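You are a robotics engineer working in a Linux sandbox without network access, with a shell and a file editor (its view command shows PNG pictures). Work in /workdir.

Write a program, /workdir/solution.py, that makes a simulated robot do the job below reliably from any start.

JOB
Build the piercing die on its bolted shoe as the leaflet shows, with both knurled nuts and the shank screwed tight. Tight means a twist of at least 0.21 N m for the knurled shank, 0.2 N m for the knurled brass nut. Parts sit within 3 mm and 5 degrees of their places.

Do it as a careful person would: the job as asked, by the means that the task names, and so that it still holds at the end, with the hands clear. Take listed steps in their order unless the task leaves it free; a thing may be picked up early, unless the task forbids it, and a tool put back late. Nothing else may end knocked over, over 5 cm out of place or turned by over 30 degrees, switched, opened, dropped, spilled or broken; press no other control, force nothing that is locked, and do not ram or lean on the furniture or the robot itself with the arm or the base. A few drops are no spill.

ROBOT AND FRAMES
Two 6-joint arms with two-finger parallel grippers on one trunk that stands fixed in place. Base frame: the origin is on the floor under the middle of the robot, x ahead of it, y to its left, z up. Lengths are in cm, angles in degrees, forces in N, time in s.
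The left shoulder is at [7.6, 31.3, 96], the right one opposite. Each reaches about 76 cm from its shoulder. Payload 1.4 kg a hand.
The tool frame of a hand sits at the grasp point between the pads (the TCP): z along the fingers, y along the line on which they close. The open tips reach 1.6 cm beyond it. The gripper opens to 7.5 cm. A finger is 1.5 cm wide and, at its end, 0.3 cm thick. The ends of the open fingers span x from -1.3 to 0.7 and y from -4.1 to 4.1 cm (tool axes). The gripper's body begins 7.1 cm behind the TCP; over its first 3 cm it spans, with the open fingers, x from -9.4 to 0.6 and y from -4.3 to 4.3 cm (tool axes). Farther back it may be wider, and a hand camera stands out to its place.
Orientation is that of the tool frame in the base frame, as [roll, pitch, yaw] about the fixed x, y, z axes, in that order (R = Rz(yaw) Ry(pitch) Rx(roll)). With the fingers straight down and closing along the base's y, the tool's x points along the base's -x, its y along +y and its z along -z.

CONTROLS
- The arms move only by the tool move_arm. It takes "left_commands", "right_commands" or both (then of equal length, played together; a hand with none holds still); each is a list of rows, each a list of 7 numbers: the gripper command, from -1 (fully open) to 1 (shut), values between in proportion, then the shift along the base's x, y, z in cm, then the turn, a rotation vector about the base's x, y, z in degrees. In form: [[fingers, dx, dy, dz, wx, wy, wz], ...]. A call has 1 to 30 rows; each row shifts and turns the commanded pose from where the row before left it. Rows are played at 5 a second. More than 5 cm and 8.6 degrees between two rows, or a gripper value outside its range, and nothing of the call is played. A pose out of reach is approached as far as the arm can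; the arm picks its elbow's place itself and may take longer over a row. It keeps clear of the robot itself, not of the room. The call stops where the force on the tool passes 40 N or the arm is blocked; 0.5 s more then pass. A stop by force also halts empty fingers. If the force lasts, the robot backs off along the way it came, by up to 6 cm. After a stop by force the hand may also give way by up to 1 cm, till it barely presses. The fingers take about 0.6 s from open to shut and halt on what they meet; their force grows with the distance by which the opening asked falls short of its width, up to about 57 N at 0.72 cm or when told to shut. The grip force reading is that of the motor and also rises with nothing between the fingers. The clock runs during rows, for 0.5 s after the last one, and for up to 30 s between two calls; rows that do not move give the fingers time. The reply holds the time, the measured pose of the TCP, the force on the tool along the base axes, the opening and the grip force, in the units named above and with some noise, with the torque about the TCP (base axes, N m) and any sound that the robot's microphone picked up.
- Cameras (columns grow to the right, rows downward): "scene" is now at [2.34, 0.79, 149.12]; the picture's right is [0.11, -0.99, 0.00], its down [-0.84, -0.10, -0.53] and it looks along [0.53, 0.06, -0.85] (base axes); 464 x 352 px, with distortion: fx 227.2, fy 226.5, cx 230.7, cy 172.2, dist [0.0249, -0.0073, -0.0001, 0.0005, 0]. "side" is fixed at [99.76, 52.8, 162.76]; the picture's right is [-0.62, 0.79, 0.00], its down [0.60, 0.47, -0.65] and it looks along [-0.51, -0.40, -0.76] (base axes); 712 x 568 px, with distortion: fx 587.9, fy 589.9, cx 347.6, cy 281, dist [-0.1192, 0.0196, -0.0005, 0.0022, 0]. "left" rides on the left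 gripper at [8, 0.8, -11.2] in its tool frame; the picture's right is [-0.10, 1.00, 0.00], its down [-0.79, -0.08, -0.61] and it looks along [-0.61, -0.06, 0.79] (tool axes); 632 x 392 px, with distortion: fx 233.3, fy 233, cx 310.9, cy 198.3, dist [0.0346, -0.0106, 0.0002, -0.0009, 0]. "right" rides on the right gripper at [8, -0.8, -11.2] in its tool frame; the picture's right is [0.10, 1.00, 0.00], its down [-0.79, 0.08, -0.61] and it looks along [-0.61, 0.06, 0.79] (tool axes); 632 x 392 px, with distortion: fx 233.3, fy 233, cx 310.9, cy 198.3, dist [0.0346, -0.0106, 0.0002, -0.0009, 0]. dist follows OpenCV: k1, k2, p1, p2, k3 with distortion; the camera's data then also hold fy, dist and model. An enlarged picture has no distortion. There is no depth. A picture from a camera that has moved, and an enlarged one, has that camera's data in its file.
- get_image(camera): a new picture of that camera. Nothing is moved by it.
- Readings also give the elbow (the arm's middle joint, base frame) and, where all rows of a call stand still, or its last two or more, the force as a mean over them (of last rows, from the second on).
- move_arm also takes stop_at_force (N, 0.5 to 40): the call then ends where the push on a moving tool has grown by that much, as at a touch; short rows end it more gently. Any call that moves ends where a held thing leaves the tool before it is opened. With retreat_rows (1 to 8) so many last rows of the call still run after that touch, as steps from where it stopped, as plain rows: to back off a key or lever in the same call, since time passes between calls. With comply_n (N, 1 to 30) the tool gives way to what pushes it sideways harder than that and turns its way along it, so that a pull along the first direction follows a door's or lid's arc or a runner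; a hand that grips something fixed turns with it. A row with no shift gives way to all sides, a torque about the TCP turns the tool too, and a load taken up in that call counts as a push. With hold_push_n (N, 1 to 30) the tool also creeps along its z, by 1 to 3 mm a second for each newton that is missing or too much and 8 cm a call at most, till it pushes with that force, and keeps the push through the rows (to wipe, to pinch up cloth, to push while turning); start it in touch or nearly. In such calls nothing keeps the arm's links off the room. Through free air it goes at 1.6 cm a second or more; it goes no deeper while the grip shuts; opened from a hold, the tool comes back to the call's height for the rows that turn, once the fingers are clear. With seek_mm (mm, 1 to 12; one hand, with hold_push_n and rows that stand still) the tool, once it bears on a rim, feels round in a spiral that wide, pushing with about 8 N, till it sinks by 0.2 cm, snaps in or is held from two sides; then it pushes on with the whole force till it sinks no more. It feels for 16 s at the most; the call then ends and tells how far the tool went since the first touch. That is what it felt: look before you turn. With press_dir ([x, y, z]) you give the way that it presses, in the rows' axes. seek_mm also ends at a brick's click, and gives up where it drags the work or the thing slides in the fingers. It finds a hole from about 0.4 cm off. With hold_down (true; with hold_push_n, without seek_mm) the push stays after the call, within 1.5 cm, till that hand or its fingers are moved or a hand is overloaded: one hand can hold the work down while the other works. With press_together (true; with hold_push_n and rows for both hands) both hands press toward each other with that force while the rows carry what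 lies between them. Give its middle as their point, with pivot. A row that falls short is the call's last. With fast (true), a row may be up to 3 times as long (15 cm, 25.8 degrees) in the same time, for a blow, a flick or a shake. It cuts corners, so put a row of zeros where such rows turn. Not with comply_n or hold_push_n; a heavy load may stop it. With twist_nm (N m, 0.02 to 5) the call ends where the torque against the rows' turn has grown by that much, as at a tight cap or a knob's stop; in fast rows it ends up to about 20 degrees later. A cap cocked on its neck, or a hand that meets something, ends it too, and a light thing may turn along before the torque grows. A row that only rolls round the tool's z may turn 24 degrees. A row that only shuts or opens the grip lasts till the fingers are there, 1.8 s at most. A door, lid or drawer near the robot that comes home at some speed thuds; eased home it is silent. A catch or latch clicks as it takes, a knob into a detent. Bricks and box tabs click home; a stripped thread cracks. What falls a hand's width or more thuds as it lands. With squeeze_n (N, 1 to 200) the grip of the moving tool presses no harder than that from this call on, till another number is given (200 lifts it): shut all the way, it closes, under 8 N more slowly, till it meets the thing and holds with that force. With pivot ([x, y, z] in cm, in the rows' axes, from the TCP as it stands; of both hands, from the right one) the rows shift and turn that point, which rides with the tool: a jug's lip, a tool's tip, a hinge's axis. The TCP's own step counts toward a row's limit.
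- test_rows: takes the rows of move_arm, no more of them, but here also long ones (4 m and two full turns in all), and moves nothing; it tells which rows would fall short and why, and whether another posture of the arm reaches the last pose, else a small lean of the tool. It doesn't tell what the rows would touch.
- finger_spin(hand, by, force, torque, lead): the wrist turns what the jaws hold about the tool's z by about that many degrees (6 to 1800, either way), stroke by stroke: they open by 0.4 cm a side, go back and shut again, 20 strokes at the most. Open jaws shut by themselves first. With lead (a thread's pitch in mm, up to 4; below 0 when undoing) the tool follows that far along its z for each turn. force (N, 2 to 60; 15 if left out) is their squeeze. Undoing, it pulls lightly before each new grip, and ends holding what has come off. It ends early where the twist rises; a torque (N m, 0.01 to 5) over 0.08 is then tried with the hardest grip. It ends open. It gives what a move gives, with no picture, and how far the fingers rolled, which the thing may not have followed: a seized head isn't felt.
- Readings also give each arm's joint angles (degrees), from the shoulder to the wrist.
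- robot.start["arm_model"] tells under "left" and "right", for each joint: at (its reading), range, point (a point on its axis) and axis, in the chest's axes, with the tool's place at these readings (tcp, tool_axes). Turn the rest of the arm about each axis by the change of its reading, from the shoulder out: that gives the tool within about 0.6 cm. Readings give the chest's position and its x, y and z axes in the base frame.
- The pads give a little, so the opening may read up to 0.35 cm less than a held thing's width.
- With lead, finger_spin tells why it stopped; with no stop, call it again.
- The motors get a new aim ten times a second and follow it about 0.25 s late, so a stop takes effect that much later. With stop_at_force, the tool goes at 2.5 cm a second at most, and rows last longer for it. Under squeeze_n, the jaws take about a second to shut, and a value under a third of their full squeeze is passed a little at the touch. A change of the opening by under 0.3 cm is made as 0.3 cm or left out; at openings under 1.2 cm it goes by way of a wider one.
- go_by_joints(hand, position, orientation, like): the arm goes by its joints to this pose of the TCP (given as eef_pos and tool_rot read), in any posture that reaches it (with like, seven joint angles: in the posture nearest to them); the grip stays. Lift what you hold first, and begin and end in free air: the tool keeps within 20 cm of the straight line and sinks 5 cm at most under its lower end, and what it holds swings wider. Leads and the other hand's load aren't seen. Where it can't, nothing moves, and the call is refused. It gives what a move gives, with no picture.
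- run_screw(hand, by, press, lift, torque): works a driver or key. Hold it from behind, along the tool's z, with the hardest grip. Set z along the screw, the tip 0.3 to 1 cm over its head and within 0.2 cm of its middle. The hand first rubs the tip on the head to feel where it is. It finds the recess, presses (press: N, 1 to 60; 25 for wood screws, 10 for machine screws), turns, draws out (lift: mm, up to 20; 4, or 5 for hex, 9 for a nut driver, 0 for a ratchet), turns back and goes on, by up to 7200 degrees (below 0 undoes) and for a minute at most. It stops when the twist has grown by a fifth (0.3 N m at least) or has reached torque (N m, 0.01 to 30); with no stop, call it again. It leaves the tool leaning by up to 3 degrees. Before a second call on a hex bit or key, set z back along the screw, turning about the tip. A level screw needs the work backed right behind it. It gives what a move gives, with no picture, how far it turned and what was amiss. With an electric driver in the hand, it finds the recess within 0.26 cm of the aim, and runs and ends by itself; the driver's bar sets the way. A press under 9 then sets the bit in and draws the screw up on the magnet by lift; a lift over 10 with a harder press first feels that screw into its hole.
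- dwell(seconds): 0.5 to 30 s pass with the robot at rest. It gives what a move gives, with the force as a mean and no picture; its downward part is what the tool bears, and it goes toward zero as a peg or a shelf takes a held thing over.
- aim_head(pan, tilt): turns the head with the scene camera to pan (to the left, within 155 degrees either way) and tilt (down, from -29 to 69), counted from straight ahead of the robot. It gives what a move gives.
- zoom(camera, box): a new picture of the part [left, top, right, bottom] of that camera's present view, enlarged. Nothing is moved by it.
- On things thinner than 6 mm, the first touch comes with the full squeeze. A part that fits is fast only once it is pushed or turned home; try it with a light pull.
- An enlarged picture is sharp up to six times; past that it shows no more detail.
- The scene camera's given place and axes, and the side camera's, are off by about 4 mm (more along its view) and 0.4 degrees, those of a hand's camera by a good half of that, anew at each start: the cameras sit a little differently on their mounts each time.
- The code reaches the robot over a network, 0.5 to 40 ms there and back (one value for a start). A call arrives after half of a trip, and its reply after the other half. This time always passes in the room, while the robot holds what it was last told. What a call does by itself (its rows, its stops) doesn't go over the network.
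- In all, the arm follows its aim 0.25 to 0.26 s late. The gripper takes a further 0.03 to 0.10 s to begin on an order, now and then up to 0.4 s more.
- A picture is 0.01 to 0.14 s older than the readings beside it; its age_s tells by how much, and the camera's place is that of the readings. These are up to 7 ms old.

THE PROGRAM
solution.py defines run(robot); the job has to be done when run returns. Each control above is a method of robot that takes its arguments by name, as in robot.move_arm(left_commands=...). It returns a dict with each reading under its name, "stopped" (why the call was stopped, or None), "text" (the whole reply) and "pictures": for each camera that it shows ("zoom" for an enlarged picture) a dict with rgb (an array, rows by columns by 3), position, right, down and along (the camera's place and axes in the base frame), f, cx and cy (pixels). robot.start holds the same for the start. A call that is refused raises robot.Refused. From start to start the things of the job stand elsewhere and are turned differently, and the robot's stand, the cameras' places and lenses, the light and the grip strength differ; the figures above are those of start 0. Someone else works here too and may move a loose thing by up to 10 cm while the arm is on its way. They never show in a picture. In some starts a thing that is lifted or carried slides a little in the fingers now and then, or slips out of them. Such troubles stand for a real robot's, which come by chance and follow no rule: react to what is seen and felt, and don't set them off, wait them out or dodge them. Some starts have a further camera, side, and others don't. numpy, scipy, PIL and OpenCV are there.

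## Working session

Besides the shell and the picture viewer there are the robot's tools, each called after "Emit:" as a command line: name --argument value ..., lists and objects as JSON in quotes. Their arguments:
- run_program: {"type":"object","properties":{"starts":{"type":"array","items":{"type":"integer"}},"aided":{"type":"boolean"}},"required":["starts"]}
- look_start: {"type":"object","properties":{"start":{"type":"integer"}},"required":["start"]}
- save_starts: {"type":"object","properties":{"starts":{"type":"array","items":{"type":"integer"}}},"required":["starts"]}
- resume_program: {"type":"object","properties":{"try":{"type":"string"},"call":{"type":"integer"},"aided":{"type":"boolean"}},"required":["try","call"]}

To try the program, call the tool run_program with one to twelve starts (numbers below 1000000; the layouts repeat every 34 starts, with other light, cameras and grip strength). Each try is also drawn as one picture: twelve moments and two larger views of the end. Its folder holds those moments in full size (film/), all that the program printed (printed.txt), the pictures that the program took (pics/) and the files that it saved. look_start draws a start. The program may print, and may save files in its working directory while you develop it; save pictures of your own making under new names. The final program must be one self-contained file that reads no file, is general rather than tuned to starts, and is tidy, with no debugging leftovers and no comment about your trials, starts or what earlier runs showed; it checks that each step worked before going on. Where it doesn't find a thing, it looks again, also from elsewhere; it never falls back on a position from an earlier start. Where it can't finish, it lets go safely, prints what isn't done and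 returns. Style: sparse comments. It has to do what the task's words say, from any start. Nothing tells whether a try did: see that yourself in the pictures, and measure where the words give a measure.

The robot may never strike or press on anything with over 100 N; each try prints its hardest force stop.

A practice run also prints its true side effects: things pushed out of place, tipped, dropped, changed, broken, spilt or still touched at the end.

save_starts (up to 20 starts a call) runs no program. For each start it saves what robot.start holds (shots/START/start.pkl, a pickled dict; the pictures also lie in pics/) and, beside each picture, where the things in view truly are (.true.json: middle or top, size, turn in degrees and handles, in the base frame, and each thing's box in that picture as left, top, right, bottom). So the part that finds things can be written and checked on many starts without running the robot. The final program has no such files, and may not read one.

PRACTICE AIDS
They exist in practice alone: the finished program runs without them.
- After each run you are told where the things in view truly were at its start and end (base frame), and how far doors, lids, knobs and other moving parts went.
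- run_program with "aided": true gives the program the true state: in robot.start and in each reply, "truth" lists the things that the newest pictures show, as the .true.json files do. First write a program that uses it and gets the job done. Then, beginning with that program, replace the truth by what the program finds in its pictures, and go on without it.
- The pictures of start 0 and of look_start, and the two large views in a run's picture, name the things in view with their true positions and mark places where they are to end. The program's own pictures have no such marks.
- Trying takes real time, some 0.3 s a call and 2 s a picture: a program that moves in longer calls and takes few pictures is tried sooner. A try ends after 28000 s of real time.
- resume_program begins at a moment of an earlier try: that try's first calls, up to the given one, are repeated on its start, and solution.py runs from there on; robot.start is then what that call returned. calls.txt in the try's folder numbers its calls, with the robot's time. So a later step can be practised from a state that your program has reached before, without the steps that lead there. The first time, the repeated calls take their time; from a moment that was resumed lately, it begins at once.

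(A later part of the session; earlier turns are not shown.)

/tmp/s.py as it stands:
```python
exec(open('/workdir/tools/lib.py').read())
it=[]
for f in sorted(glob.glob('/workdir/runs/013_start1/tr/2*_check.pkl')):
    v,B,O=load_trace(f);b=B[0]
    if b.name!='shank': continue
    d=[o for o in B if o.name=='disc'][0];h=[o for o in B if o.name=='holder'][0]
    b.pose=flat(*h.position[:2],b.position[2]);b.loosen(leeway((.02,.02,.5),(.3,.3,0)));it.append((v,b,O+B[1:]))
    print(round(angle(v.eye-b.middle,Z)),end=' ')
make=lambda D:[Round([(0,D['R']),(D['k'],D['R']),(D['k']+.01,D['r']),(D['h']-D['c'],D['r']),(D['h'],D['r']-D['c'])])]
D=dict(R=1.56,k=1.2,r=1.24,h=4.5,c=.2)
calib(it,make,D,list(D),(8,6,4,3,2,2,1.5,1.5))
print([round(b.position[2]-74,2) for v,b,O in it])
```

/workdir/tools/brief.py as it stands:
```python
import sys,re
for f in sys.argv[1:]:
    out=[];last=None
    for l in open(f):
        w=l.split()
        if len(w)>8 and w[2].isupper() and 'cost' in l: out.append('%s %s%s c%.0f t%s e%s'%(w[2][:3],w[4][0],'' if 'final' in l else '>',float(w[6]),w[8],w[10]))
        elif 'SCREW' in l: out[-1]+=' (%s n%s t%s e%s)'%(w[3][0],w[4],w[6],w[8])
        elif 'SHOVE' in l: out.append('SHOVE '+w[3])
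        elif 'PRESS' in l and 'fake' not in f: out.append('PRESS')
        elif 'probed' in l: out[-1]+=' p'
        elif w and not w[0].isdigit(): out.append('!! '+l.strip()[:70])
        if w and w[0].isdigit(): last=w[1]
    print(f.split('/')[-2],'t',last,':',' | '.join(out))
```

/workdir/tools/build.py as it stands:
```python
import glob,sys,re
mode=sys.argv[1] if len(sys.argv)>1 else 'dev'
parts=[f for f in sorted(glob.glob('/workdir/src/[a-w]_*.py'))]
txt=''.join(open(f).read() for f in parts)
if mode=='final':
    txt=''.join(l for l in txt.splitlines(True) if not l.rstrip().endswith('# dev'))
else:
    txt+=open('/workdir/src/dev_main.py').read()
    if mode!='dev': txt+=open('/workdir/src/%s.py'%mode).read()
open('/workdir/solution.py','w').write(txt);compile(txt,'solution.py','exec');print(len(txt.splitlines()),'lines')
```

```bash
cd /workdir; cat src/g_job.py src/b_parts.py
```

```text
# ---------------------------------------------------------------- the job

def strictness(along, about, R=np.eye(3)):
    """Weights for a miss of pose, from what may be left along (cm) and about (degrees) the axes R."""
    return np.kron(np.eye(2), R.T) / np.r_[along, about][:, None]


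def level_axes(pose):
    """Level axes whose y is the line on which the fingers close."""
    return turn(Z * (heading(pose[:3, 1]) - 90))


class Bench:
    """What is known to be on the table, and the ways of finding out."""

    def __init__(self, robot):
        self.robot = robot
        self.arms = [Arm(robot, 'left'), Arm(robot, 'right')]
        self.shoe = self.corners = None
        # A pending part is on its seat, but not yet known to be home. Ghosts are finds that a closer look refuted.
        self.fixtures, self.loose, self.built, self.pending, self.ghosts = [], [], {}, None, []
        self.favour = np.zeros(3)

    @property
    def assembly(self):
        return [self.shoe, *self.built.values()]

    def things(self, without=None):
        return [b for b in [*self.assembly, self.pending, *self.fixtures, *self.loose] if b and b is not without]

    def room(self, without=None):
        return Room(self.things(without), self.favour)

    def near(self, body, distance=14):
        return [b for b in self.things(body) if norm(b.middle - body.middle) < b.shape.radius + distance]

    def missing(self):
        wanted = [seat.shape for seat in SEATS if seat not in self.built]
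        for body in filter(None, [*self.loose, self.pending]):
            wanted.remove(body.shape)
        return wanted

    def seat_pose(self, seat, like=None):
        pose = self.shoe.pose @ frame((seat.x, 0, seat.z))
        return pose if like is None else min(equivalents(seat.shape, pose), key=lambda T: abs(T - like).sum())

    # ------------------------------------------------------------ getting about

    def travel(self, arm, goal, opening=None):
        for other in self.arms:
            if other is not arm:
                self.park(other)
        corners = route(self.room(), arm, goal, max(arm.opening, opening or 0))
        if opening is not None:
            arm.set_opening(opening)
        if not arm.follow(arm.sweep(corners)):
            raise Trouble('the arm was stopped on its way')

    def hover(self, arm, pose, height, opening=None):
        self.travel(arm, lifted(arm, arm.joints_for(pose), pose[2, 3] + height), opening)

    def park(self, arm):
        if not arm.parked:
            arm.follow(arm.sweep(route(self.room(), arm, arm.home, arm.opening)))

    # ------------------------------------------------------------ looking over the table

    def prepare(self):
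        for arm in self.arms:
            self.park(arm)
            arm.find_fingers()
            note('mount', arm.mount[:3, 3])  # dev
        for pan, tilt in ((0, 57), (10, 52), (-10, 61)):
            overview = take_overview(self.robot, pan, tilt)
            self.corners, leaflet = overview.corners, overview.leaflet()
            known = [leaflet] if leaflet else []
            known += find_parts(overview, known, [SHOE, RACK] + [seat.shape for seat in SEATS])
            trace('survey', overview, known)  # dev
            self.fixtures = [b for b in known if b.shape in (LEAFLET, RACK)]
            self.loose = [b for b in known if b.shape.grip]
            self.shoe = next((Body(SHOE, b.pose) for b in known if b.shape is SHOE), None)
            if self.shoe and not self.missing():
                break
        if not self.shoe:
            raise Trouble('the shoe was not found')
        self.loose += find_parts(overview, self.things(), self.missing(), True)
        for arm in self.arms:
            self.get_bearings(arm)

    def get_bearings(self, arm):
        """Learns how an arm's readings err, from views of the shoe."""
        for joints in viewpoints(self.room(), arm, self.shoe.middle, (24, 28, 32)):
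            self.travel(arm, joints, WIDEST)
            view = arm.picture(self.shoe.points(200), 4)
            hand = arm.hand(view)
            score = lock_on(view, self.assembly, [hand], hand)
            refine([view], self.assembly, [hand], (2, 1.5), hand)
            note('bearings %s %.2f' % (arm.name, score), offset(hand), np.sqrt(np.diag(hand.give)))  # dev
            trace('bearings', view, self.assembly, hand)  # dev
            if score > .5:
                arm.learn(hand)

    def survey(self):
        """Looks over the table again, for what has moved or fallen."""
        for arm in self.arms:
            self.park(arm)
        overview = take_overview(self.robot)
        self.loose = [body for body in self.loose if overview.confirms(body, self.near(body))]
        note('survey for', [s.name for s in self.missing()])  # dev
        self.loose += find_parts(overview, self.things(), self.missing(), True, self.ghosts)
        trace('survey', overview, self.things())  # dev

    def look_around(self, shape, first):
        """Seeks a part with the hands' cameras, outward from a place."""
        grid = [np.array([x, y, TABLE]) for x in (32, 47, 62) for y in self.shoe.position[1] + np.arange(-48, 49, 24)]
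        for place in [first * (1, 1, 0) + TABLE * Z] + sorted(grid, key=lambda p: norm(p - first)):
            arm = min(self.arms, key=lambda arm: norm(place - base_of(arm.side)))
            for joints in viewpoints(self.room(), arm, place, (34, 40), 14)[1:2]:
                self.travel(arm, joints, WIDEST)
                view = arm.picture(place[None], 10)
                hand = arm.hand(view)
                if lock_on(view, [Body(b.shape, b.pose) for b in self.things() if b.shape is not LEAFLET], [hand], hand) < .4:
                    hand.move_to(arm.pose)
                overview = Overview([view])
                overview.keep_to(self.corners)
                self.loose += find_parts(overview, self.things(), [s for s in self.missing() if s is shape], True)
                trace('around', view, self.things())  # dev
            if shape not in self.missing():
                return

    # ------------------------------------------------------------ looking closely

    def fit_loose(self, arm, view, body, pose, stray):
        """Fits a loose part from a pose, and the hand with it. Returns how well, the part's pose and the hand."""
        trial, lying = Body(body.shape, pose), is_lying(pose)
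        perched = trial.points(300)[:, 2].min() > TABLE + .25
        lean = 1.5 if body.shape in (PILLAR, PUNCH) and not lying else 3 if perched and lying else .7 if perched else .2
        spin = 0 if body.shape.round and not lying else 1 + 10 * stray
        trial.loosen(leeway((stray, stray, .04 + .3 * stray * (perched and lying)), (lean, lean, spin)))
        view.pose = arm.pose @ arm.mount
        hand = arm.hand(view)
        others = [hand, *self.near(body)]
        score = lock_on(view, [trial], others, hand)
        refine([view], [trial], others, (2, 1.5), hand)
        note('  look %s %.2f' % (body.name, score), 'body', offset(trial), 'hand', offset(hand))  # dev
        trace('look', view, [trial], *others)  # dev
        return score, trial.pose, hand

    def look_at(self, arm, body, stray):
        """Finds a loose part in a new picture. Returns how it has to be moved, or None if it lies otherwise than was planned."""
        view, start = arm.picture(body.points(200), .8 + 3 * stray), body.pose
        fits = [self.fit_loose(arm, view, body, start, stray)]
        if fits[0][0] < .65:
            view.pose = arm.pose @ arm.mount
            levels = {TABLE, round(body.points(300)[:, 2].min(), 1)}
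            rests = [shifted(rest, (*(body.middle - apply(rest, body.shape.middle))[:2], z))
                     for rests in rests_of(body.shape, True) for rest in rests for z in levels]
            fits += [self.fit_loose(arm, view, body, pose, .2) for pose in likeliest(view, body.shape, rests, 3)]
        score, pose, hand = max(fits, key=lambda fit: fit[0] + .08 * (fit is fits[0]))
        if score < .45:
            self.loose.remove(body)
            self.ghosts.append(body)
            raise Trouble(f'the {body.name} is not where it was')
        arm.learn(hand)
        body.pose = pose
        change = difference(start, pose, body.shape.middle)
        return pose @ inv(start) if norm(change[:3]) < 1.5 and norm(change[3:]) < 15 else None

    def look_in_hand(self, arm, view, others):
        held = arm.held
        pivot, R = apply(inv(held.pose), arm.pose[:3, 3] + arm.pose[:3, 2]), level_axes(arm.pose)
        fits, start = [], held.pose
        for slip in (1, 3, 7):
            held.pose = start
            spin = 0 if held.shape.round and not is_lying(start) else slip * (1.5 if held.shape is HOLDER else .7)
            held.loosen(leeway((.12 * slip, .06, .12 * slip), (.7, 1.2 * slip, spin), R), pivot)
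            fits.append((lock_on(view, [held], others) - .01 * slip, held.pose))
            if fits[-1][0] > .7:
                break
        score, held.pose = max(fits, key=lambda fit: fit[0])
        held.expected = held.expected if len(fits) == 1 else held.pose
        if score < .42:
            trace('lost', view, [held], *others)  # dev
            held.pose = start
            raise Trouble(f'the {held.name} was not seen in the hand')
        return score

    def locate_hand(self, arm, views, others):
        """Fits the hand against the assembly, with more leeway if need be."""
        for seat, body in self.built.items():
            lean = .8 if body.shape is PILLAR else .2
            body.loosen(leeway((.05, .05, .02), (lean, lean, 0 if body.shape.round else .4)), 1.2 * Z)
            body.expected = self.seat_pose(seat, body.pose)
        before = [body.pose for body in self.assembly]
        for extra in (0, 1):
            hand = arm.hand(*views)
            hand.give = hand.give + extra * leeway(.4, .8)
            score = lock_on(views[-1], self.assembly, [hand, *others], hand)
            if score > (.4 if extra else .6):
                return hand
            note('  poor lock %.2f' % score)  # dev
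            trace('poor', views[-1], self.assembly, hand, *others)  # dev
            hand.move_to(arm.pose)
            for body, pose in zip(self.assembly, before):
                body.pose = pose
        raise Trouble('the assembly was not recognised')

    def look_at_seat(self, arm, seat):
        """Fits the held part and the hand against the assembly."""
        held = arm.held
        P = held.points(300)
        mouth = apply(self.shoe.pose, (seat.x, 0, seat.entry))
        views = [arm.picture(np.vstack([P, mouth]), .6)] if held.shape.round else []
        around = self.shoe.points(400)
        views.append(arm.picture(np.vstack([P, around[norm((around - mouth)[:, :2]) < (7 if held.shape.round else 12)]]), .8))
        own = self.look_in_hand(arm, views[0], [arm.hand(), *self.assembly])
        hand = self.locate_hand(arm, views, [held])
        refine(views, [held, *self.assembly], [hand], (4, 3, 2, 1.5), hand)
        note('  seat look %.2f %.2f %.2f' % (own, agreement(views[0], [held], [hand, *self.assembly]), agreement(views[-1], self.assembly, [hand, held])), 'held', offset(held), 'hand', offset(hand))  # dev
        for view in views: trace('seat', view, [held, *self.assembly], hand)  # dev
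        arm.in_hand = inv(hand.pose) @ held.pose
        arm.learn(hand)

    def measure(self, arm, seat, heights, enough):
        """How far above its seat the pending part is, sought about some heights; None if it is not seen there."""
        body, start, fits = self.pending, self.pending.pose, []
        home, around = self.seat_pose(seat, start), self.shoe.points(400)
        P = apply(home, body.shape.skin[:200])
        view = arm.picture(np.vstack([P, P + max(heights) * Z, around[norm((around - body.position)[:, :2]) < 5]]), .8)
        body.pose = shifted(home, heights[0] * Z)
        hand = self.locate_hand(arm, [view], [body])
        for height in heights:
            body.pose = shifted(home, height * Z)
            body.loosen(leeway((.06, .06, .4), (1, 1, 0 if body.shape.round else .5)))
            score = lock_on(view, [body], [hand, *self.assembly])
            miss = difference(home, body.pose, body.shape.middle)
            fits.append((score * (miss[2] > -.3 and norm(miss[:2]) < .3), body.pose, body.expected))
            if fits[-1][0] > .8:
                break
        score, body.pose, body.expected = max(fits, key=lambda fit: fit[0])
        refine([view], [body, *self.assembly], [hand], (3, 2, 1.5), hand)
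        note('  check %s %.2f' % (body.name, score), difference(home, body.pose), 'hand', offset(hand))  # dev
        trace('check', view, [body, *self.assembly], hand)  # dev
        arm.learn(hand)
        if score < enough:
            body.pose = start
            return None
        rim = P if not body.shape.round else apply(home, np.zeros((1, 3)))
        return (apply(body.pose @ inv(home), rim) - rim)[:, 2].max()

    def check(self, seat):
        """How far above its seat the pending part is. Looks from other sides if need be."""
        place = self.seat_pose(seat)[:3, 3]
        heights = [0, *np.arange(min(self.pending.position[2] - place[2], seat.entry - seat.z), .3, -1.5), seat.entry - seat.z - .3]
        stands = [(arm, None) for arm in self.arms if norm(arm.pose[:2, 3] - place[:2]) < 8]
        arm = min(self.arms, key=lambda arm: norm(place - base_of(arm.side)))
        stands += [(arm, joints) for joints in viewpoints(self.room(), arm, self.pending.middle, (20, 24, 28), 30)]
        for arm, joints in stands:
            if joints is not None:
                self.travel(arm, joints, WIDEST)
            with suppress(Trouble):
                height = self.measure(arm, seat, heights, .55)
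                if height is not None:
                    return height
        self.pending = None
        raise Trouble(f'the {seat.shape.name} is not at its seat')


# ---------------------------------------------------------------- the kit

def tube(radius, height, bore, bevel=0.0, sink=0.0):
    return Round(bevelled(radius, 0, height, bevel), bevelled(bore, 0, height, -sink))


def bevelled(radius, z0, z1, bevel):
    ends = [(z0, radius - bevel), (z0 + abs(bevel), radius), (z1 - abs(bevel), radius), (z1, radius - bevel)]
    return ends if bevel else ends[1:3]


def pairs(*holes):
    return [(side * x, r) for x, r in holes for side in (1, -1)]


def stud(x, radius, z0, z1):
    top = [(z1 - .11, radius), (z1, radius - .11)]
    return Round([(z0, radius)] + top, x=x, rims=top)


# Where a part is held: its width there, the stretch of its axis with that width, and the height of the finger tips;
# and where it is pressed: the opening of the fingers, and the height of the face that their tips bear on.
Grip = namedtuple('Grip', 'width low high tip straddle face')

SHOE = Shape('shoe', [Slab(22, 8.38, 0, 2.39, pairs((8.5, .815)))]
             + [Slab(2.6, 5.95, 0, .85, x=x) for x in (12.3, -12.3)]
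             + [stud(x, .39, 2.39, 7.39) for x in (4, -4)]
             + [Round([(.85, .72), (1.4, .72)], x=x, y=y, rims=[(1.4, .62)]) for x in (12.35, -12.35) for y in (1.6, -1.6)], 'grey')
RACK_HOLES = [(-8.6, .91), (-3.6, .91), (.9, .5), (4.9, .5), (8.7, .38)]
RACK = Shape('rack', [Slab(21.9, 4.8, 0, 2.83, RACK_HOLES)], 'beech')
LEAFLET = Shape('leaflet', [Slab(42, .5, 0, 31)], 'grey')

BLOCK = Shape('block', [Slab(10.4, 4.6, 0, 1.6, pairs((4, .435), (1.6, .822)) + [(0, .325)])],
              'grey', Grip(4.6, 0, 1.6, .3, 2.6, 1.6), 5.2)
STRIPPER = Shape('stripper', [Slab(10.4, 4.6, 0, .8, pairs((4, .44), (1.6, .48)))], 'gold', Grip(4.6, 0, .8, .15, 2.6, .8), 2)
HOLDER = Shape('holder', [Slab(21.6, 4.6, 0, 1.4, pairs((8.5, 1.24), (1.6, .425))), stud(0, .5, 1.4, 4.4)],
               'red', Grip(1, 1.4, 4.3, 1.8, 2.6, 1.4), 6)
BUTTON = Shape('button', [tube(.8, 1.6, .433, .104)], 'grey', Grip(1.6, .1, 1.5, .85, 0, 1.6))
PIN = Shape('pin', [Round([(0, .22), (.085, .305), (1.2, .305), (1.21, .6), (1.946, .6), (2.1, .446)])],
            'grey', Grip(1.2, 1.2, 1.95, 1.2, 0, 2.1))
SPACER = Shape('spacer', [tube(1.1, 1, .433, .05, .05)], 'green', Grip(2.2, 0, 1, .2, 1.5, 1))
NUT = Shape('nut', [tube(1.192, 1.2, .432, 0, .083)], 'gold', Grip(2.4, 0, 1.2, .3, 1.6, 1.2))
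PILLAR = Shape('pillar', [Round(bevelled(.8, 0, 10.8, .16))], 'grey', Grip(1.6, .15, 10.65, 8.2, 0, 10.8), 1.7)
SPRING = Shape('spring', [tube(1.595, 5.2, .911)], 'blue', Grip(3.2, 0, 5.2, 3, 2.4, 5.2), 1)
BUSH = Shape('bush', [Round(bevelled(1.7, 0, .8, .05) + [(.81, 1.2), (2.257, 1.2), (2.4, 1.057)], bevelled(.836, 0, 2.4, -.05))],
             'gold', Grip(2.4, .8, 2.25, 1.25, 2.8, .8), .7)
PUNCH = Shape('punch', [Round([(0, .4), (4.49, .4), (4.5, .65), (5.24, .65), (5.3, .59)])], 'grey', Grip(1.3, 4.5, 5.25, 4.35, 0, 5.3))
DISC = Shape('disc', [tube(2.6, .8, .55)], 'grey', Grip(5.2, 0, .8, .15, 2.6, .8), 1.3)
SHANK = Shape('shank', [Round([(0, 1.57), (1.19, 1.57), (1.2, 1.25), (4.2, 1.25), (4.4, 1.05)], [(0, .55), (1.6, .55), (1.61, -2)],
                              rims=[(0, 1.57), (0, .55), (1.19, 1.57), (1.2, 1.25), (4.2, 1.25), (4.4, 1.05)])],
              'grey', Grip(2.5, 1.2, 4.2, 2, 0, 4.4), 1.6)

# Colours as (log red/green, log green/blue) against the table's wood, and how far they may stray.
TINTS = dict(red=(.9, -.13, .45), gold=(.15, .85, .55), green=(-.75, .13, .4), blue=(-.5, -.8, .3),
             grey=(-.2, -.36, .26), beech=(.11, .05, .07), wood=(0, 0, .1))

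REVERSIBLE = (BUTTON, SPACER, NUT, PILLAR, SPRING, DISC)
UNSTEADY = (PIN, PILLAR, PUNCH)
THREADED = (NUT, SHANK)

# Where each part goes on the shoe: its x and z there, the part that guides it in, the level at which that begins,
# and how far above its seat the fingers have to let it go.
Seat = namedtuple('Seat', 'shape x z guide entry drop')
SEATS = [Seat(shape, x, *rest) for shape, xs, *rest in (
    (BLOCK, (0,), 2.39, SHOE, 7.39, 0),
    (BUTTON, (-1.6, 1.6), 2.39, BLOCK, 3.99, .9),
    (PIN, (0,), 2.79, BLOCK, 3.99, .2),
    (SPACER, (-4, 4), 3.99, SHOE, 7.39, 0),
    (STRIPPER, (0,), 4.99, SHOE, 7.39, 0),
    (NUT, (-4, 4), 5.79, SHOE, 7.39, .8),
    (PILLAR, (-8.5, 8.5), .4, SHOE, 2.39, 0),
    (SPRING, (-8.5, 8.5), 2.39, PILLAR, 11.2, 0),
    (BUSH, (-8.5, 8.5), 7.59, PILLAR, 11.2, 0),
    (HOLDER, (0,), 8.39, BUSH, 9.99, 0),
    (PUNCH, (-1.6, 1.6), 5.29, HOLDER, 9.79, .3),
    (DISC, (0,), 10.59, HOLDER, 12.79, 0),
    (SHANK, (0,), 11.39, HOLDER, 12.79, .95)) for x in xs]
```

```bash
cd /workdir; cat src/e_arm.py
```

```text
# ---------------------------------------------------------------- the arms

# Joints: azimuth, shoulder, elbow, wrist pitch, wrist yaw, roll.
LIMITS = np.array([[-140, -84, 22, -86, -86, -116], [140, 114, 171, 86, 86, 116]], float)
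OVERRUN = np.array([4, 2, 6, 1.5, 1.5, 1.5])
PLAY = np.array([.28, 1.15, .42, .45, .5, .42])
LASH = np.array([.16, 0, 0, 0, .09, .05])
FLEX = np.array([.05, .07, .02, 0, 0, 0])
SCATTER = np.array([.08, .2, .25, .15, .12, .12])
# The robot's own solution for a pose is vague along this way of the joints, the more the straighter the elbow.
VAGUE = np.array([0, .06, .11, .07, 0, 0])
STIFFNESS = np.array([80, 80, 80, 10, 10, 10])
DOWN = frame(R=np.diag([-1., 1, -1]))
TOOL = frame((-4.4, 0, -16.63)) @ DOWN
UPPER, FORE = 26.4, np.array([24.5, 0, 6])
WIDEST, TIP = 7.5, 1.6
FINGER_RIMS = Shape('fingers', [Lines([[(x, side * (WIDEST / 2 + y), z) for x, y, z in line] for side in (1, -1) for line in (
    ((.65, .353, 1.1), (.65, .719, -1)), ((.65, .973, -1.7), (.65, 2.014, -4.2)), ((-1.6, .031, .5), (-4.35, .221, -2.5)))])])


class Trouble(Exception):
    """A step did not work out."""


def base_of(side):
    return np.array([6., 30 * side, 96])


def forward(side, q):
    a, s, e, w, v, r = np.moveaxis(q, -1, 0)
    return (frame(base_of(side)) @ hinge(2, a) @ frame(2 * X) @ hinge(1, s) @ frame(UPPER * Z) @ hinge(1, e - 90)
            @ frame(FORE) @ hinge(1, w - 90) @ frame(-7.4 * Z) @ hinge(0, v) @ hinge(2, r) @ TOOL)


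def inverse(side, T):
    """Joint angles for tool poses; the elbow is straight for those out of reach."""
    W = T @ inv(TOOL)
    x, y, z = np.moveaxis(W[..., :3, 3] - base_of(side), -1, 0)
    a = np.arctan2(y, x)
    M = hinge(2, -np.degrees(a)) @ W
    pitch = np.arctan2(M[..., 0, 2], M[..., 2, 2])
    x, z, fore = np.hypot(x, y) - 2 + 7.4 * np.sin(pitch), z + 7.4 * np.cos(pitch), norm(FORE)
    bend = np.arccos(np.clip((x * x + z * z - UPPER ** 2 - fore ** 2) / (2 * UPPER * fore), -1, 1))
    s = np.arctan2(x, z) - np.arctan2(fore * np.sin(bend), UPPER + fore * np.cos(bend))
    e = bend + np.arctan2(FORE[2], FORE[0])
    return np.degrees(np.stack([a, s, e, pitch - s - e + np.pi, -np.arcsin(np.clip(M[..., 1, 2], -1, 1)),
                                np.arctan2(M[..., 1, 0], M[..., 1, 1])], -1))


def slack(q):
    return np.minimum(q - LIMITS[0], LIMITS[1] - q).min(-1)


def jacobian(side, q, point=np.zeros(3)):
    T = forward(side, q + .01 * np.eye(7, 6))
    return np.array([difference(T[6], moved, point) for moved in T[:6]]).T / .01


def eased(rows):
    """Shares of a way after each of about so many rows, starting and ending gently."""
    steps = np.ones(int(np.ceil(rows)) + (rows > 1))
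    steps[[0, -1]] = .5
    return np.cumsum(steps) / steps.sum()


def hand_shape(opening):
    return Shape('hand', [Finger(1, opening), Finger(-1, opening), Slab(10.4, max(8.8, opening + 6), -8.8, -6.1, x=-4.4)])


class Arm:
    """One arm, with estimates of its joints' play, of how its readings err, and of the pose of what it holds."""

    def __init__(self, robot, name):
        self.robot, self.name, self.side = robot, name, 1 if name == 'left' else -1
        self.home = np.array([82. * self.side, 0, 100, 80, 0, 0])
        # The error: offsets of the six joints, a shift of the base, and a shift and turn that hold only nearby.
        self.error = np.zeros(15)
        self.nearby = leeway(.35, .45)
        self.doubt = block_diag(np.eye(6) * 1.5 ** 2, np.diag([1, 1, .1]), self.nearby)
        self.held = self.in_hand = self.q = self.command = self.lag = None
        self.fingers, self.load, self.gears = -1.0, 0.0, np.zeros(6)
        # A joint comes to rest at its command plus its bias and sag, short by its play.
        self.bias, self.play = np.zeros(6), PLAY.copy()
        self.joint_doubt = np.array([np.diag([0, (.15 * play) ** 2]) for play in PLAY])
        self.read(robot.start)
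        self.lens = View(robot.start['pictures'][name])
        self.lens.pose = self.mount = inv(forward(self.side, self.motors)) @ self.lens.pose

    def read(self, reply):
        R = Rotation.from_euler('xyz', reply[self.name + '_tool_rot'], degrees=True).as_matrix()
        self.motors = inverse(self.side, frame(reply[self.name + '_eef_pos'], R))
        if self.command is None or reply.get('stopped') or 'out of reach' in reply.get('text', ''):
            self.command = self.motors
            self.joint_doubt[:, 0, 0] += 1
        self.gears = np.clip(self.gears, self.motors - LASH, self.motors + LASH)
        q = self.gears - FLEX * np.clip(self.command - self.motors, -5, 5)
        if self.q is not None:
            moved = difference(forward(self.side, self.q), forward(self.side, q))
            keep = np.r_[np.ones(9), np.full(6, np.exp(-norm(moved[:3]) / 60 - norm(moved[3:]) / 150))]
            self.error *= keep
            self.doubt *= np.outer(keep, keep)
            self.doubt[9:, 9:] += self.nearby * (1 - keep[-1] ** 2)
        self.q, self.opening, self.reply = q, reply[self.name + '_gripper_width'], reply
        self.bring_along()

    def bring_along(self):
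        if self.held:
            self.held.pose = self.pose @ self.in_hand

    def pose_at(self, q):
        T = forward(self.side, q + self.error[:6])
        T[..., :3, 3] += self.error[6:9] + self.error[9:12]
        T[..., :3, :3] = turn(self.error[12:]) @ T[..., :3, :3]
        return T

    def joints_for(self, T):
        T = shifted(T, -self.error[6:9] - self.error[9:12])
        T[..., :3, :3] = turn(-self.error[12:]) @ T[..., :3, :3]
        return inverse(self.side, T) - self.error[:6]

    @property
    def pose(self):
        return self.pose_at(self.q)

    @property
    def parked(self):
        return abs(self.q - self.home).max() < 8

    # ------------------------------------------------------------ seeing

    def error_map(self):
        return np.c_[jacobian(self.side, self.q + self.error[:6]), np.eye(6, 3), np.eye(6)]

    def hand(self, *views):
        """The hand as a body that a fit may move, and with it its views and what it holds."""
        H = self.error_map()
        hand = Body(hand_shape(self.opening), self.pose, [*views, *filter(None, [self.held])])
        return hand.loosen(H @ self.doubt @ H.T + leeway(.05, .1), np.zeros(3))

    def learn(self, hand):
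        gain = self.doubt @ self.error_map().T @ np.linalg.inv(hand.give)
        self.error += gain @ offset(hand)
        self.doubt -= gain @ (hand.give - hand.spread) @ gain.T
        self.error[9:] += difference(self.pose, hand.pose)
        self.bring_along()

    def picture(self, points, margin):
        """An enlarged view that takes in some points and a margin (cm) around them."""
        points = apply(inv(self.pose), points)
        uv, pad = self.lens.project(points), margin * self.lens.f / norm(points - self.lens.eye)[:, None]
        low, high = (np.clip(v, 0, self.lens.size) for v in ((uv - pad).min(0), (uv + pad).max(0)))
        size = self.lens.size * np.clip(((high - low) / self.lens.size).max(), 1 / 6, .9)
        corner = np.clip((low + high - size) / 2, 0, self.lens.size - size)
        view = View(self.robot.zoom(camera=self.name, box=np.r_[corner, corner + size].round(1).tolist())['pictures']['zoom'])
        view.pose = self.pose @ self.mount
        return view

    def find_fingers(self):
        """Measures where the camera sits, from the outline of the open fingers."""
        view = self.picture(apply(self.pose, FINGER_RIMS.solids[0].lines.reshape(-1, 3)), .6)
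        fingers = Body(FINGER_RIMS, self.pose).loosen(leeway(.25, 0))
        if lock_on(view, [fingers]) < .55:
            return False
        refine([view], [fingers], (), (2, 1.5))
        self.lens.pose = self.mount = shifted(self.mount, -apply(inv(self.pose), fingers.position))
        return True

    # ------------------------------------------------------------ moving

    def rows_to(self, command, fast=False):
        command = np.clip(command, LIMITS[0] - OVERRUN, LIMITS[1] + OVERRUN)
        d, self.command = difference(forward(self.side, self.command), forward(self.side, command)), command
        parts = int(max(norm(d[:3]) / 4.9, norm(d[3:]) / 8.5) / (3 if fast else 1)) + 1
        return [[self.fingers, *(d / parts).tolist()]] * parts

    def send(self, rows, fast=False):
        for k in range(0, len(rows), 30):
            self.read(self.robot.move_arm(**{self.name + '_commands': rows[k:k + 30]}, fast=fast))
            if self.held and self.opening < .25:
                name, self.held, self.load = self.held.name, None, 0.0
                raise Trouble(f'the {name} slipped out of the fingers')
            if self.reply['stopped']:
                return False
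        return True

    def sag(self, q):
        if not self.load:
            return np.zeros(6)
        rise = jacobian(self.side, q, apply(self.in_hand, self.held.shape.centre))[2] / 100
        return -np.degrees(np.degrees(rise) * self.load / STIFFNESS)

    def follow(self, path, touching=False, opening=None, fast=False):
        """Leads the joints along a path, each aimed ahead by its play, after the fingers if an opening is given."""
        rows, start, last, way = [], self.q, self.q, np.zeros(6)
        rest = before = self.motors
        if opening is not None:
            rows = self.finger_rows(opening)
        for q in path:
            going = abs(q - last) > .3 * SCATTER
            way, last = np.where(going, np.sign(q - last), way), np.where(going, q, last)
            lead = self.play * way - self.bias - self.sag(q)
            self.gears = np.where(going, q + FLEX * lead, self.gears)
            rest = np.where(going, self.gears + LASH * way, rest)
            rows += self.rows_to(rest + lead, fast)
        self.gears = self.gears - 2 * LASH * way * (abs(last - start) > 1)
        expected = self.command - lead
        if not self.send(rows, fast):
            return False
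        crept = np.sign(self.motors - before) * (way == 0) * (abs(self.motors - before) > 1.2 * SCATTER)
        self.lag = expected - self.play * crept - self.motors
        self.joint_doubt[:, 0, 0] += np.minimum(.02 + .01 * abs(self.q - start).max(), .3) ** 2
        if not touching and not fast:
            self.learn_play(way + crept)
        note('      move', way.astype(int), 'lag', self.lag, 'bias', self.bias, 'play', self.play, 'e %.0f' % self.q[2], crept.astype(int) if crept.any() else '')  # dev
        return True

    def learn_play(self, way):
        scatter = np.hypot(SCATTER, VAGUE / np.sin(np.radians(max(self.q[2], 20) - 14) / 2))
        for j in np.flatnonzero(way):
            h, P = np.array([1, -way[j]]), self.joint_doubt[j]
            gain = P @ h / (h @ P @ h + scatter[j] ** 2)
            self.bias[j] = np.clip(self.bias[j] - gain[0] * self.lag[j], -2, 2)
            self.play[j] = np.clip(self.play[j] - gain[1] * self.lag[j], .4 * PLAY[j], 2 * PLAY[j])
            self.joint_doubt[j] = P - np.outer(gain, h @ P) + np.diag([0, .01 * PLAY[j]]) ** 2

    def bear(self, load):
        self.joint_doubt[:, 0, 0] += (.3 * self.sag(self.q)) ** 2
        self.load = load
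        self.joint_doubt[:, 0, 0] += (.3 * self.sag(self.q)) ** 2

    def sweep(self, corners):
        """The path along straight lines in joint space."""
        path = []
        for a, b in zip(corners, corners[1:]):
            T = forward(self.side, np.linspace(a, b, 5))
            steps = np.array([difference(A, B) for A, B in zip(T, T[1:])])
            rows = 4 * max(norm(steps[:, :3]).max() / 4.3, norm(steps[:, 3:]).max() / 7.6)
            path += list(a + np.outer(eased(rows), b - a)) if rows > .01 else []
        return path or [corners[-1]]

    def line(self, goal, pace, point=np.zeros(3)):
        """The path that takes a point of the tool straight to where it is in the goal pose."""
        d, pivot = difference(self.pose, goal, point), apply(self.pose, point)
        shares = eased(max(norm(d[:3]) / pace, norm(d[3:]) / 7, .5))
        path = self.joints_for(np.array([nudged(self.pose, d * share, pivot) for share in shares]))
        if slack(path[-1]) < -3.5:
            raise Trouble('out of reach')
        return path

    def glide(self, goal, pace=1.5, touching=False):
        return self.follow(self.line(goal, pace), touching)

    def trim(self, goal, weights, point=np.zeros(3), tries=3):
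        """Corrects the pose with those joints that promise the least weighted miss, till that miss is below one."""
        for _ in range(tries):
            miss = weights @ difference(self.pose, goal, point)
            if norm(miss) < 1:
                break
            J = weights @ jacobian(self.side, self.q + self.error[:6], point)
            plans = []
            for code in range(64):
                used = J * (code >> np.arange(6) & 1)
                step = np.linalg.solve(used.T @ used + .05 * np.eye(6), used.T @ miss)
                plans.append((norm(miss - used @ step) ** 2 + .6 * np.sum((used * SCATTER) ** 2), code, step))
            _, code, step = min(plans)
            if not code:
                break
            if not self.follow(self.sweep([self.q, self.q + step])):
                return False
        return True

    def shoulder_way(self, q, point):
        """How the shoulder turns, and how the pose changes at a point of the tool, for each cm that this point rises by it."""
        way = jacobian(self.side, q + self.error[:6], point)[:, 1]
        return np.eye(6)[1] / way[2], way / way[2]

    def dip(self, depth, point, touching=True):
        """Lowers a point of the tool by the shoulder alone, whose arc does not stray as a straight way does."""
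        step = -depth * self.shoulder_way(self.q, point)[0]
        return self.follow(self.q + np.outer(eased(abs(depth) / .5), step), touching)

    def set_opening(self, opening):
        """The opening that the next move brings about."""
        self.fingers = float(np.clip(1 - 2 * opening / WIDEST, -1, 1))

    def finger_rows(self, opening):
        """Rows that take any strain off the joints, so that they do not creep, and then set the fingers."""
        rows = self.rows_to(self.motors - self.bias - self.sag(self.q))
        self.set_opening(opening)
        return rows + [[self.fingers] + [0.] * 6]

    def work_fingers(self, opening):
        self.send(self.finger_rows(opening))

    def twist(self, path, opening, fast):
        """Follows a clockwise path, and tells the torque (N m) that the lag of the roll joint shows at its end."""
        if not self.follow([*path[2:-2:5 if fast else 2], path[-1]], True, opening, fast):
            raise Trouble('the fingers came off the knurl')
        return -np.radians(self.lag[5]) * STIFFNESS[5]
```

```bash
cd /workdir; python3 tools/build.py x_try; ls resume.txt 2>/dev/null
```

```text
2219 lines
```

Emit:
run_program --starts '[2,4,5,7]'

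```text
start 2: the program ran to its end; ended at 1180 s after 905 calls; force stops 2, the hardest at 40 N; side effects: none; picture: runs/015_start2/film.png
truly, at the start (base frame, cm): black die block middle [42.4, 44.4, 74.8], turned -84.0 degrees; yellow stripper plate middle [36.7, 24.9, 74.4], turned -117.0 degrees; short locating pin middle [34.6, 24.2, 75.8], turned 15.0 degrees; red punch holder middle [35.1, -9.6, 76.2], turned -73.0 degrees; black backing disc middle [26.8, -41.4, 74.4], turned -7.0 degrees; guide pillar middle [53.9, 36.9, 80.0], turned -86.0 degrees; steel die button middle [24.7, 1.2, 74.8], turned 108.0 degrees; green spacer middle [49.6, 44.9, 74.5], turned 100.0 degrees; blue die spring middle [46.2, -16.6, 76.6], turned 109.0 degrees; brass guide bush middle [55.6, -50.2, 75.2], turned 29.0 degrees; piercing punch middle [54.5, 27.4, 77.2], turned -86.0 degrees; guide pillar middle [54.2, 31.9, 80.0], turned -86.0 degrees; steel die button middle [45.6, 18.7, 74.8], turned -39.0 degrees; green spacer middle [61.2, 39.0, 74.5], turned 97.0 degrees; blue die spring middle [50.0, -42.5, 76.6], turned 93.0 degrees; brass guide bush middle [51.9, -15.2, 75.2], turned 85.0 degrees
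truly, at the end (base frame, cm): black die block middle [45.0, 0.0, 77.2], turned 90.0 degrees; yellow stripper plate middle [45.0, 0.1, 79.4], turned 90.0 degrees; short locating pin middle [45.0, 0.0, 77.8], turned 19.0 degrees; red punch holder middle [45.0, 0.1, 84.6], turned -92.0 degrees; black backing disc middle [45.1, 0.0, 85.0], turned -101.0 degrees; guide pillar middle [44.9, -8.5, 79.8], turned 141.0 degrees; steel die button middle [45.0, -1.6, 77.2], turned 149.0 degrees; green spacer middle [45.1, -4.0, 78.5], turned 92.0 degrees; blue die spring middle [45.2, 8.5, 79.0], turned 167.0 degrees; brass guide bush middle [45.3, 8.5, 82.8], turned 103.0 degrees; piercing punch middle [44.9, -1.5, 81.9], turned 113.0 degrees; guide pillar middle [45.2, 8.5, 79.8], turned -167.0 degrees; steel die button middle [45.0, 1.6, 77.2], turned -132.0 degrees; green spacer middle [45.1, 4.0, 78.5], turned 108.0 degrees; blue die spring middle [44.9, -8.5, 79.0], turned 178.0 degrees; brass guide bush middle [44.8, -8.5, 82.8], turned -77.0 degrees

start 4: the program ran to its end; ended at 1453 s after 1234 calls; force stops 0; side effects: none; picture: runs/015_start4/film.png
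truly, at the start (base frame, cm): black die block middle [33.5, 0.0, 74.8], turned -128.0 degrees; yellow stripper plate middle [34.6, 39.0, 74.4], turned -69.0 degrees; short locating pin middle [34.3, 34.9, 75.8], turned 43.0 degrees; red punch holder middle [39.2, -31.7, 76.2], turned -94.0 degrees; black backing disc middle [41.4, -49.4, 74.4], turned -166.0 degrees; guide pillar middle [59.7, 43.4, 80.0], turned -89.0 degrees; steel die button middle [42.8, -4.6, 74.8], turned -25.0 degrees; green spacer middle [31.3, 16.6, 74.5], turned -142.0 degrees; blue die spring middle [60.9, -8.9, 76.6], turned 108.0 degrees; brass guide bush middle [44.5, -16.5, 75.2], turned 164.0 degrees; piercing punch middle [59.9, 33.9, 77.2], turned -89.0 degrees; guide pillar middle [59.8, 38.4, 80.0], turned -89.0 degrees; steel die button middle [42.2, 24.9, 74.8], turned 172.0 degrees; green spacer middle [70.6, 31.1, 74.5], turned -131.0 degrees; blue die spring middle [67.3, -37.7, 76.6], turned -178.0 degrees; brass guide bush middle [46.3, -38.6, 75.2], turned 77.0 degrees
truly, at the end (base frame, cm): black die block middle [50.0, 0.1, 77.2], turned -90.0 degrees; yellow stripper plate middle [49.9, 0.0, 79.4], turned -90.0 degrees; short locating pin middle [49.9, 0.1, 77.8], turned 35.0 degrees; red punch holder middle [50.0, 0.0, 84.6], turned -92.0 degrees; black backing disc middle [50.0, 0.1, 85.0], turned -95.0 degrees; guide pillar middle [50.1, 8.5, 79.8], turned -101.0 degrees; steel die button middle [50.0, -1.6, 77.2], turned 47.0 degrees; green spacer middle [50.0, -4.0, 78.5], turned -156.0 degrees; blue die spring middle [49.9, -8.5, 79.0], turned 154.0 degrees; brass guide bush middle [50.3, 8.5, 82.8], turned -146.0 degrees; piercing punch middle [50.1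, 1.6, 81.9], turned 55.0 degrees; guide pillar middle [49.9, -8.5, 79.8], turned 167.0 degrees; steel die button middle [50.0, 1.7, 77.2], turned 92.0 degrees; green spacer middle [50.0, 4.0, 78.5], turned 157.0 degrees; blue die spring middle [50.1, 8.6, 79.0], turned -120.0 degrees; brass guide bush middle [49.9, -8.5, 82.8], turned 73.0 degrees

start 5: the program ran to its end; ended at 1200 s after 879 calls; force stops 0; side effects: none; picture: runs/015_start5/film.png
truly, at the start (base frame, cm): black die block middle [36.1, -3.3, 74.8], turned 50.0 degrees; yellow stripper plate middle [34.0, 12.0, 74.4], turned -114.0 degrees; short locating pin middle [47.5, 0.0, 75.0], turned 171.0 degrees; red punch holder middle [26.9, -33.5, 76.2], turned 86.0 degrees; black backing disc middle [45.8, -42.8, 74.4], turned -104.0 degrees; guide pillar middle [52.0, 24.0, 80.0], turned -90.0 degrees; steel die button middle [65.7, 7.4, 74.8], turned 142.0 degrees; green spacer middle [29.5, 29.2, 74.5], turned -180.0 degrees; blue die spring middle [32.8, -13.7, 76.6], turned -137.0 degrees; brass guide bush middle [53.2, -44.4, 75.2], turned -28.0 degrees; piercing punch middle [52.0, 14.5, 77.2], turned -90.0 degrees; guide pillar middle [52.0, 19.0, 80.0], turned -90.0 degrees; steel die button middle [63.1, -6.6, 74.8], turned -141.0 degrees; green spacer middle [58.8, 32.0, 74.5], turned 150.0 degrees; blue die spring middle [55.9, -62.9, 76.6], turned 27.0 degrees; brass guide bush middle [42.7, -53.2, 75.2], turned -158.0 degrees
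truly, at the end (base frame, cm): black die block middle [44.9, -15.1, 77.2], turned 90.0 degrees; yellow stripper plate middle [45.1, -15.0, 79.4], turned -90.0 degrees; short locating pin middle [44.9, -15.1, 77.8], turned -111.0 degrees; red punch holder middle [45.0, -15.1, 84.6], turned 87.0 degrees; black backing disc middle [45.0, -15.1, 85.0], turned -52.0 degrees; guide pillar middle [45.2, -6.5, 79.8], turned -142.0 degrees; steel die button middle [45.0, -13.4, 77.2], turned -82.0 degrees; green spacer middle [45.0, -19.1, 78.5], turned -120.0 degrees; blue die spring middle [44.8, -23.5, 79.0], turned -92.0 degrees; brass guide bush middle [45.3, -6.5, 82.8], turned 43.0 degrees; piercing punch middle [45.1, -13.5, 81.9], turned -178.0 degrees; guide pillar middle [44.8, -23.5, 79.8], turned -142.0 degrees; steel die button middle [45.0, -16.7, 77.2], turned 123.0 degrees; green spacer middle [45.1, -11.0, 78.5], turned 150.0 degrees; blue die spring middle [45.2, -6.5, 79.0], turned 113.0 degrees; brass guide bush middle [44.6, -23.5, 82.8], turned -107.0 degrees

start 7: the program ran to its end; ended at 1004 s after 754 calls; force stops 0; side effects: none; picture: runs/015_start7/film.png
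truly, at the start (base frame, cm): black die block middle [34.9, -4.5, 74.8], turned -91.0 degrees; yellow stripper plate middle [33.4, 51.4, 74.4], turned 139.0 degrees; short locating pin middle [45.4, 19.1, 75.0], turned -113.0 degrees; red punch holder middle [29.6, -25.1, 76.2], turned -90.0 degrees; black backing disc middle [48.6, -29.4, 74.4], turned -174.0 degrees; guide pillar middle [50.3, 39.9, 80.0], turned -88.0 degrees; steel die button middle [35.5, 8.5, 74.8], turned -169.0 degrees; green spacer middle [25.0, 3.5, 74.5], turned -132.0 degrees; blue die spring middle [37.3, -17.3, 76.6], turned 12.0 degrees; brass guide bush middle [47.5, -22.1, 75.2], turned 75.0 degrees; piercing punch middle [50.6, 30.4, 77.2], turned -88.0 degrees; guide pillar middle [50.5, 34.9, 80.0], turned -88.0 degrees; steel die button middle [29.1, 25.3, 74.8], turned -128.0 degrees; green spacer middle [36.2, 36.0, 74.5], turned -158.0 degrees; blue die spring middle [59.2, -24.0, 76.6], turned 135.0 degrees; brass guide bush middle [55.3, -0.9, 75.2], turned 5.0 degrees
truly, at the end (base frame, cm): black die block middle [45.0, 5.0, 77.2], turned -90.0 degrees; yellow stripper plate middle [45.0, 5.1, 79.4], turned 91.0 degrees; short locating pin middle [45.0, 5.0, 77.8], turned 157.0 degrees; red punch holder middle [45.0, 5.1, 84.6], turned -92.0 degrees; black backing disc middle [45.0, 5.2, 85.0], turned -137.0 degrees; guide pillar middle [45.2, 13.6, 79.8], turned 174.0 degrees; steel die button middle [45.1, 3.4, 77.2], turned -151.0 degrees; green spacer middle [45.0, 9.0, 78.5], turned 179.0 degrees; blue die spring middle [44.8, -3.6, 79.0], turned -73.0 degrees; brass guide bush middle [44.7, -3.4, 82.8], turned 72.0 degrees; piercing punch middle [45.0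, 6.8, 81.9], turned -91.0 degrees; guide pillar middle [44.8, -3.5, 79.8], turned -137.0 degrees; steel die button middle [45.1, 6.6, 77.2], turned 117.0 degrees; green spacer middle [45.1, 1.0, 78.5], turned -87.0 degrees; blue die spring middle [45.1, 13.6, 79.0], turned -154.0 degrees; brass guide bush middle [45.3, 13.6, 82.8], turned 29.0 degrees
```

```bash
cd /workdir
python3 tools/brief.py runs/015_start*/log.txt; for s in 2 4 5 7; do tail -3 runs/015_start$s/printed.txt; done
```

```text
015_start2 t 1180 : BLO l c0 t5 e99/61 | BUT l c0 t0 e117/64 | BUT l c1 t5 e89/61 | PIN l c0 t10 e130/61 p p | SPA l c2 t-5 e56/61 | !! spacer: the arm was stopped on its way | SPA l c2 t-5 e56/60 | !! spacer: the spacer is not where it was | SPA l c2 t-5 e54/60 | !! spacer: the spacer slipped out of the fingers | SPA l c3 t20 e69/64 | SPA l c4 t20 e44/87 | STR l c0 t10 e127/61 | NUT r c0 t0 e104/65 (r n57 t15 e63) | NUT r c1 t-15 e85/61 (l n57 t15 e67) | PIL l c2 t25 e67/61 | PIL l c0 t0 e61/67 | SPR r c1 t5 e64/74 p | SPR r c3 t30 e116/62 | BUS r c1 t0 e67/71 | BUS r c4 t30 e75/59 | HOL l c0 t3 e53/66 | PUN l c4 t15 e66/56 | PUN l c3 t-5 e59/75 p | DIS r c0 t-10 e124/63 | SHA r> c11 t110 e52/130 | SHA l c6 t-45 e108/75 p (l n57 t15 e45) | !! shank: the fingers came off the knurl (l n53 t15 e45) | !! shank: the fingers came off the knurl (l n52 t15 e46) | !! The die is built, with both nuts and the shank tight.
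015_start4 t 1453 : BLO r c2 t25 e121/60 | BUT r c3 t20 e93/57 | BUT l c3 t20 e120/56 | PIN l c2 t25 e145/65 p | SPA r c2 t20 e53/66 | SPA l c8 t45 e52/95 | STR l c3 t30 e125/56 | NUT r c1 t-10 e57/60 (r n37 t30 e56) | NUT r c3 t30 e89/58 (l n37 t35 e57) | PIL l c4 t35 e55/61 | PIL l c2 t25 e47/79 | SPR r c3 t30 e52/84 | SPR r c5 t35 e45/65 | BUS r c2 t15 e100/62 | BUS l c5 t35 e56/95 | HOL r c2 t-13 e133/63 | PUN l c8 t-25 e54/56 p p p p p p p p | !! punch: the punch did not go in | PUN r c5 t-20 e52/60 | !! punch: the punch is not where it was | PUN l c9 t-30 e65/60 p | PRESS | PRESS | !! punch: the punch stands 5 mm high | PUN r c5 t-20 e58/60 p | PRESS | PRESS | PUN l c8 t55 e63/71 | DIS r c2 t25 e114/61 | SHA r c8 t-50 e101/73 p (r n34 t45 e55) | !! shank: the fingers came off the knurl (r n33 t45 e55) | !! The die is built, with both nuts and the shank tight.
015_start5 t 1200 : BLO r c0 t0 e88/87 | BUT r c5 t35 e50/86 | BUT l> c9 t45 e48/92 | BUT r c0 t0 e94/92 | PIN r c1 t-5 e57/65 | SPA l> c4 t0 e133/82 | SPA r c1 t-5 e88/76 | SPA l c4 t30 e62/65 | STR r c0 t10 e51/89 | NUT r c0 t0 e93/76 (r n57 t15 e89) | !! nut: the fingers came off the knurl (r n57 t15 e89) | !! nut: the fingers came off the knurl (r n57 t15 e89) | NUT r c2 t20 e52/95 (r n57 t15 e78) | PIL r c7 t50 e48/142 | PIL l c2 t25 e93/65 | SPR r c0 t0 e110/86 | SPR r c3 t30 e50/104 | BUS r c1 t0 e71/83 | BUS r c1 t0 e53/69 | HOL r c0 t0 e139/76 | PUN r c6 t35 e49/99 p | PUN l c7 t45 e115/70 | DIS r c0 t0 e77/69 | SHA r c7 t-50 e163/80 p p (r n57 t15 e78) | !! shank: the fingers came off the knurl (r n57 t15 e78) | !! shank: the fingers came off the knurl (r n57 t15 e79) | !! shank: the fingers came off the knurl (r n57 t15 e79) | !! shank: the fingers came off the knurl (r n57 t15 e77) | !! The die is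 built, with both nuts and the shank tight.
015_start7 t 1004 : BLO l c0 t0 e73/68 | BUT l c0 t0 e110/74 | BUT l c0 t0 e133/71 | PIN l c2 t10 e95/72 | !! pin: the pin is not where it was | PIN l c0 t5 e119/65 | !! pin: the pin is not where it was | PIN l> c46 t-90 e113/135 | PIN l> c41 t55 e110/137 | PIN l c1 t10 e135/72 | SPA l c1 t0 e113/68 | SPA l c0 t0 e122/63 | STR l c0 t5 e112/66 | NUT l c0 t0 e60/65 (l n53 t15 e55) | NUT r c3 t30 e80/61 (l n57 t15 e75) | PIL l c1 t-10 e87/59 p | PIL l c0 t0 e68/67 | SPR r c2 t-5 e95/76 | SPR r c5 t35 e84/57 | BUS r c2 t15 e93/66 | BUS l c4 t25 e44/104 | HOL r c2 t-18 e151/64 | PUN l c4 t10 e77/61 | PUN l c2 t-15 e67/85 | DIS r c2 t25 e107/62 | SHA r c6 t-45 e131/62 p p (l n58 t15 e56) | !! The die is built, with both nuts and the shank tight.
```

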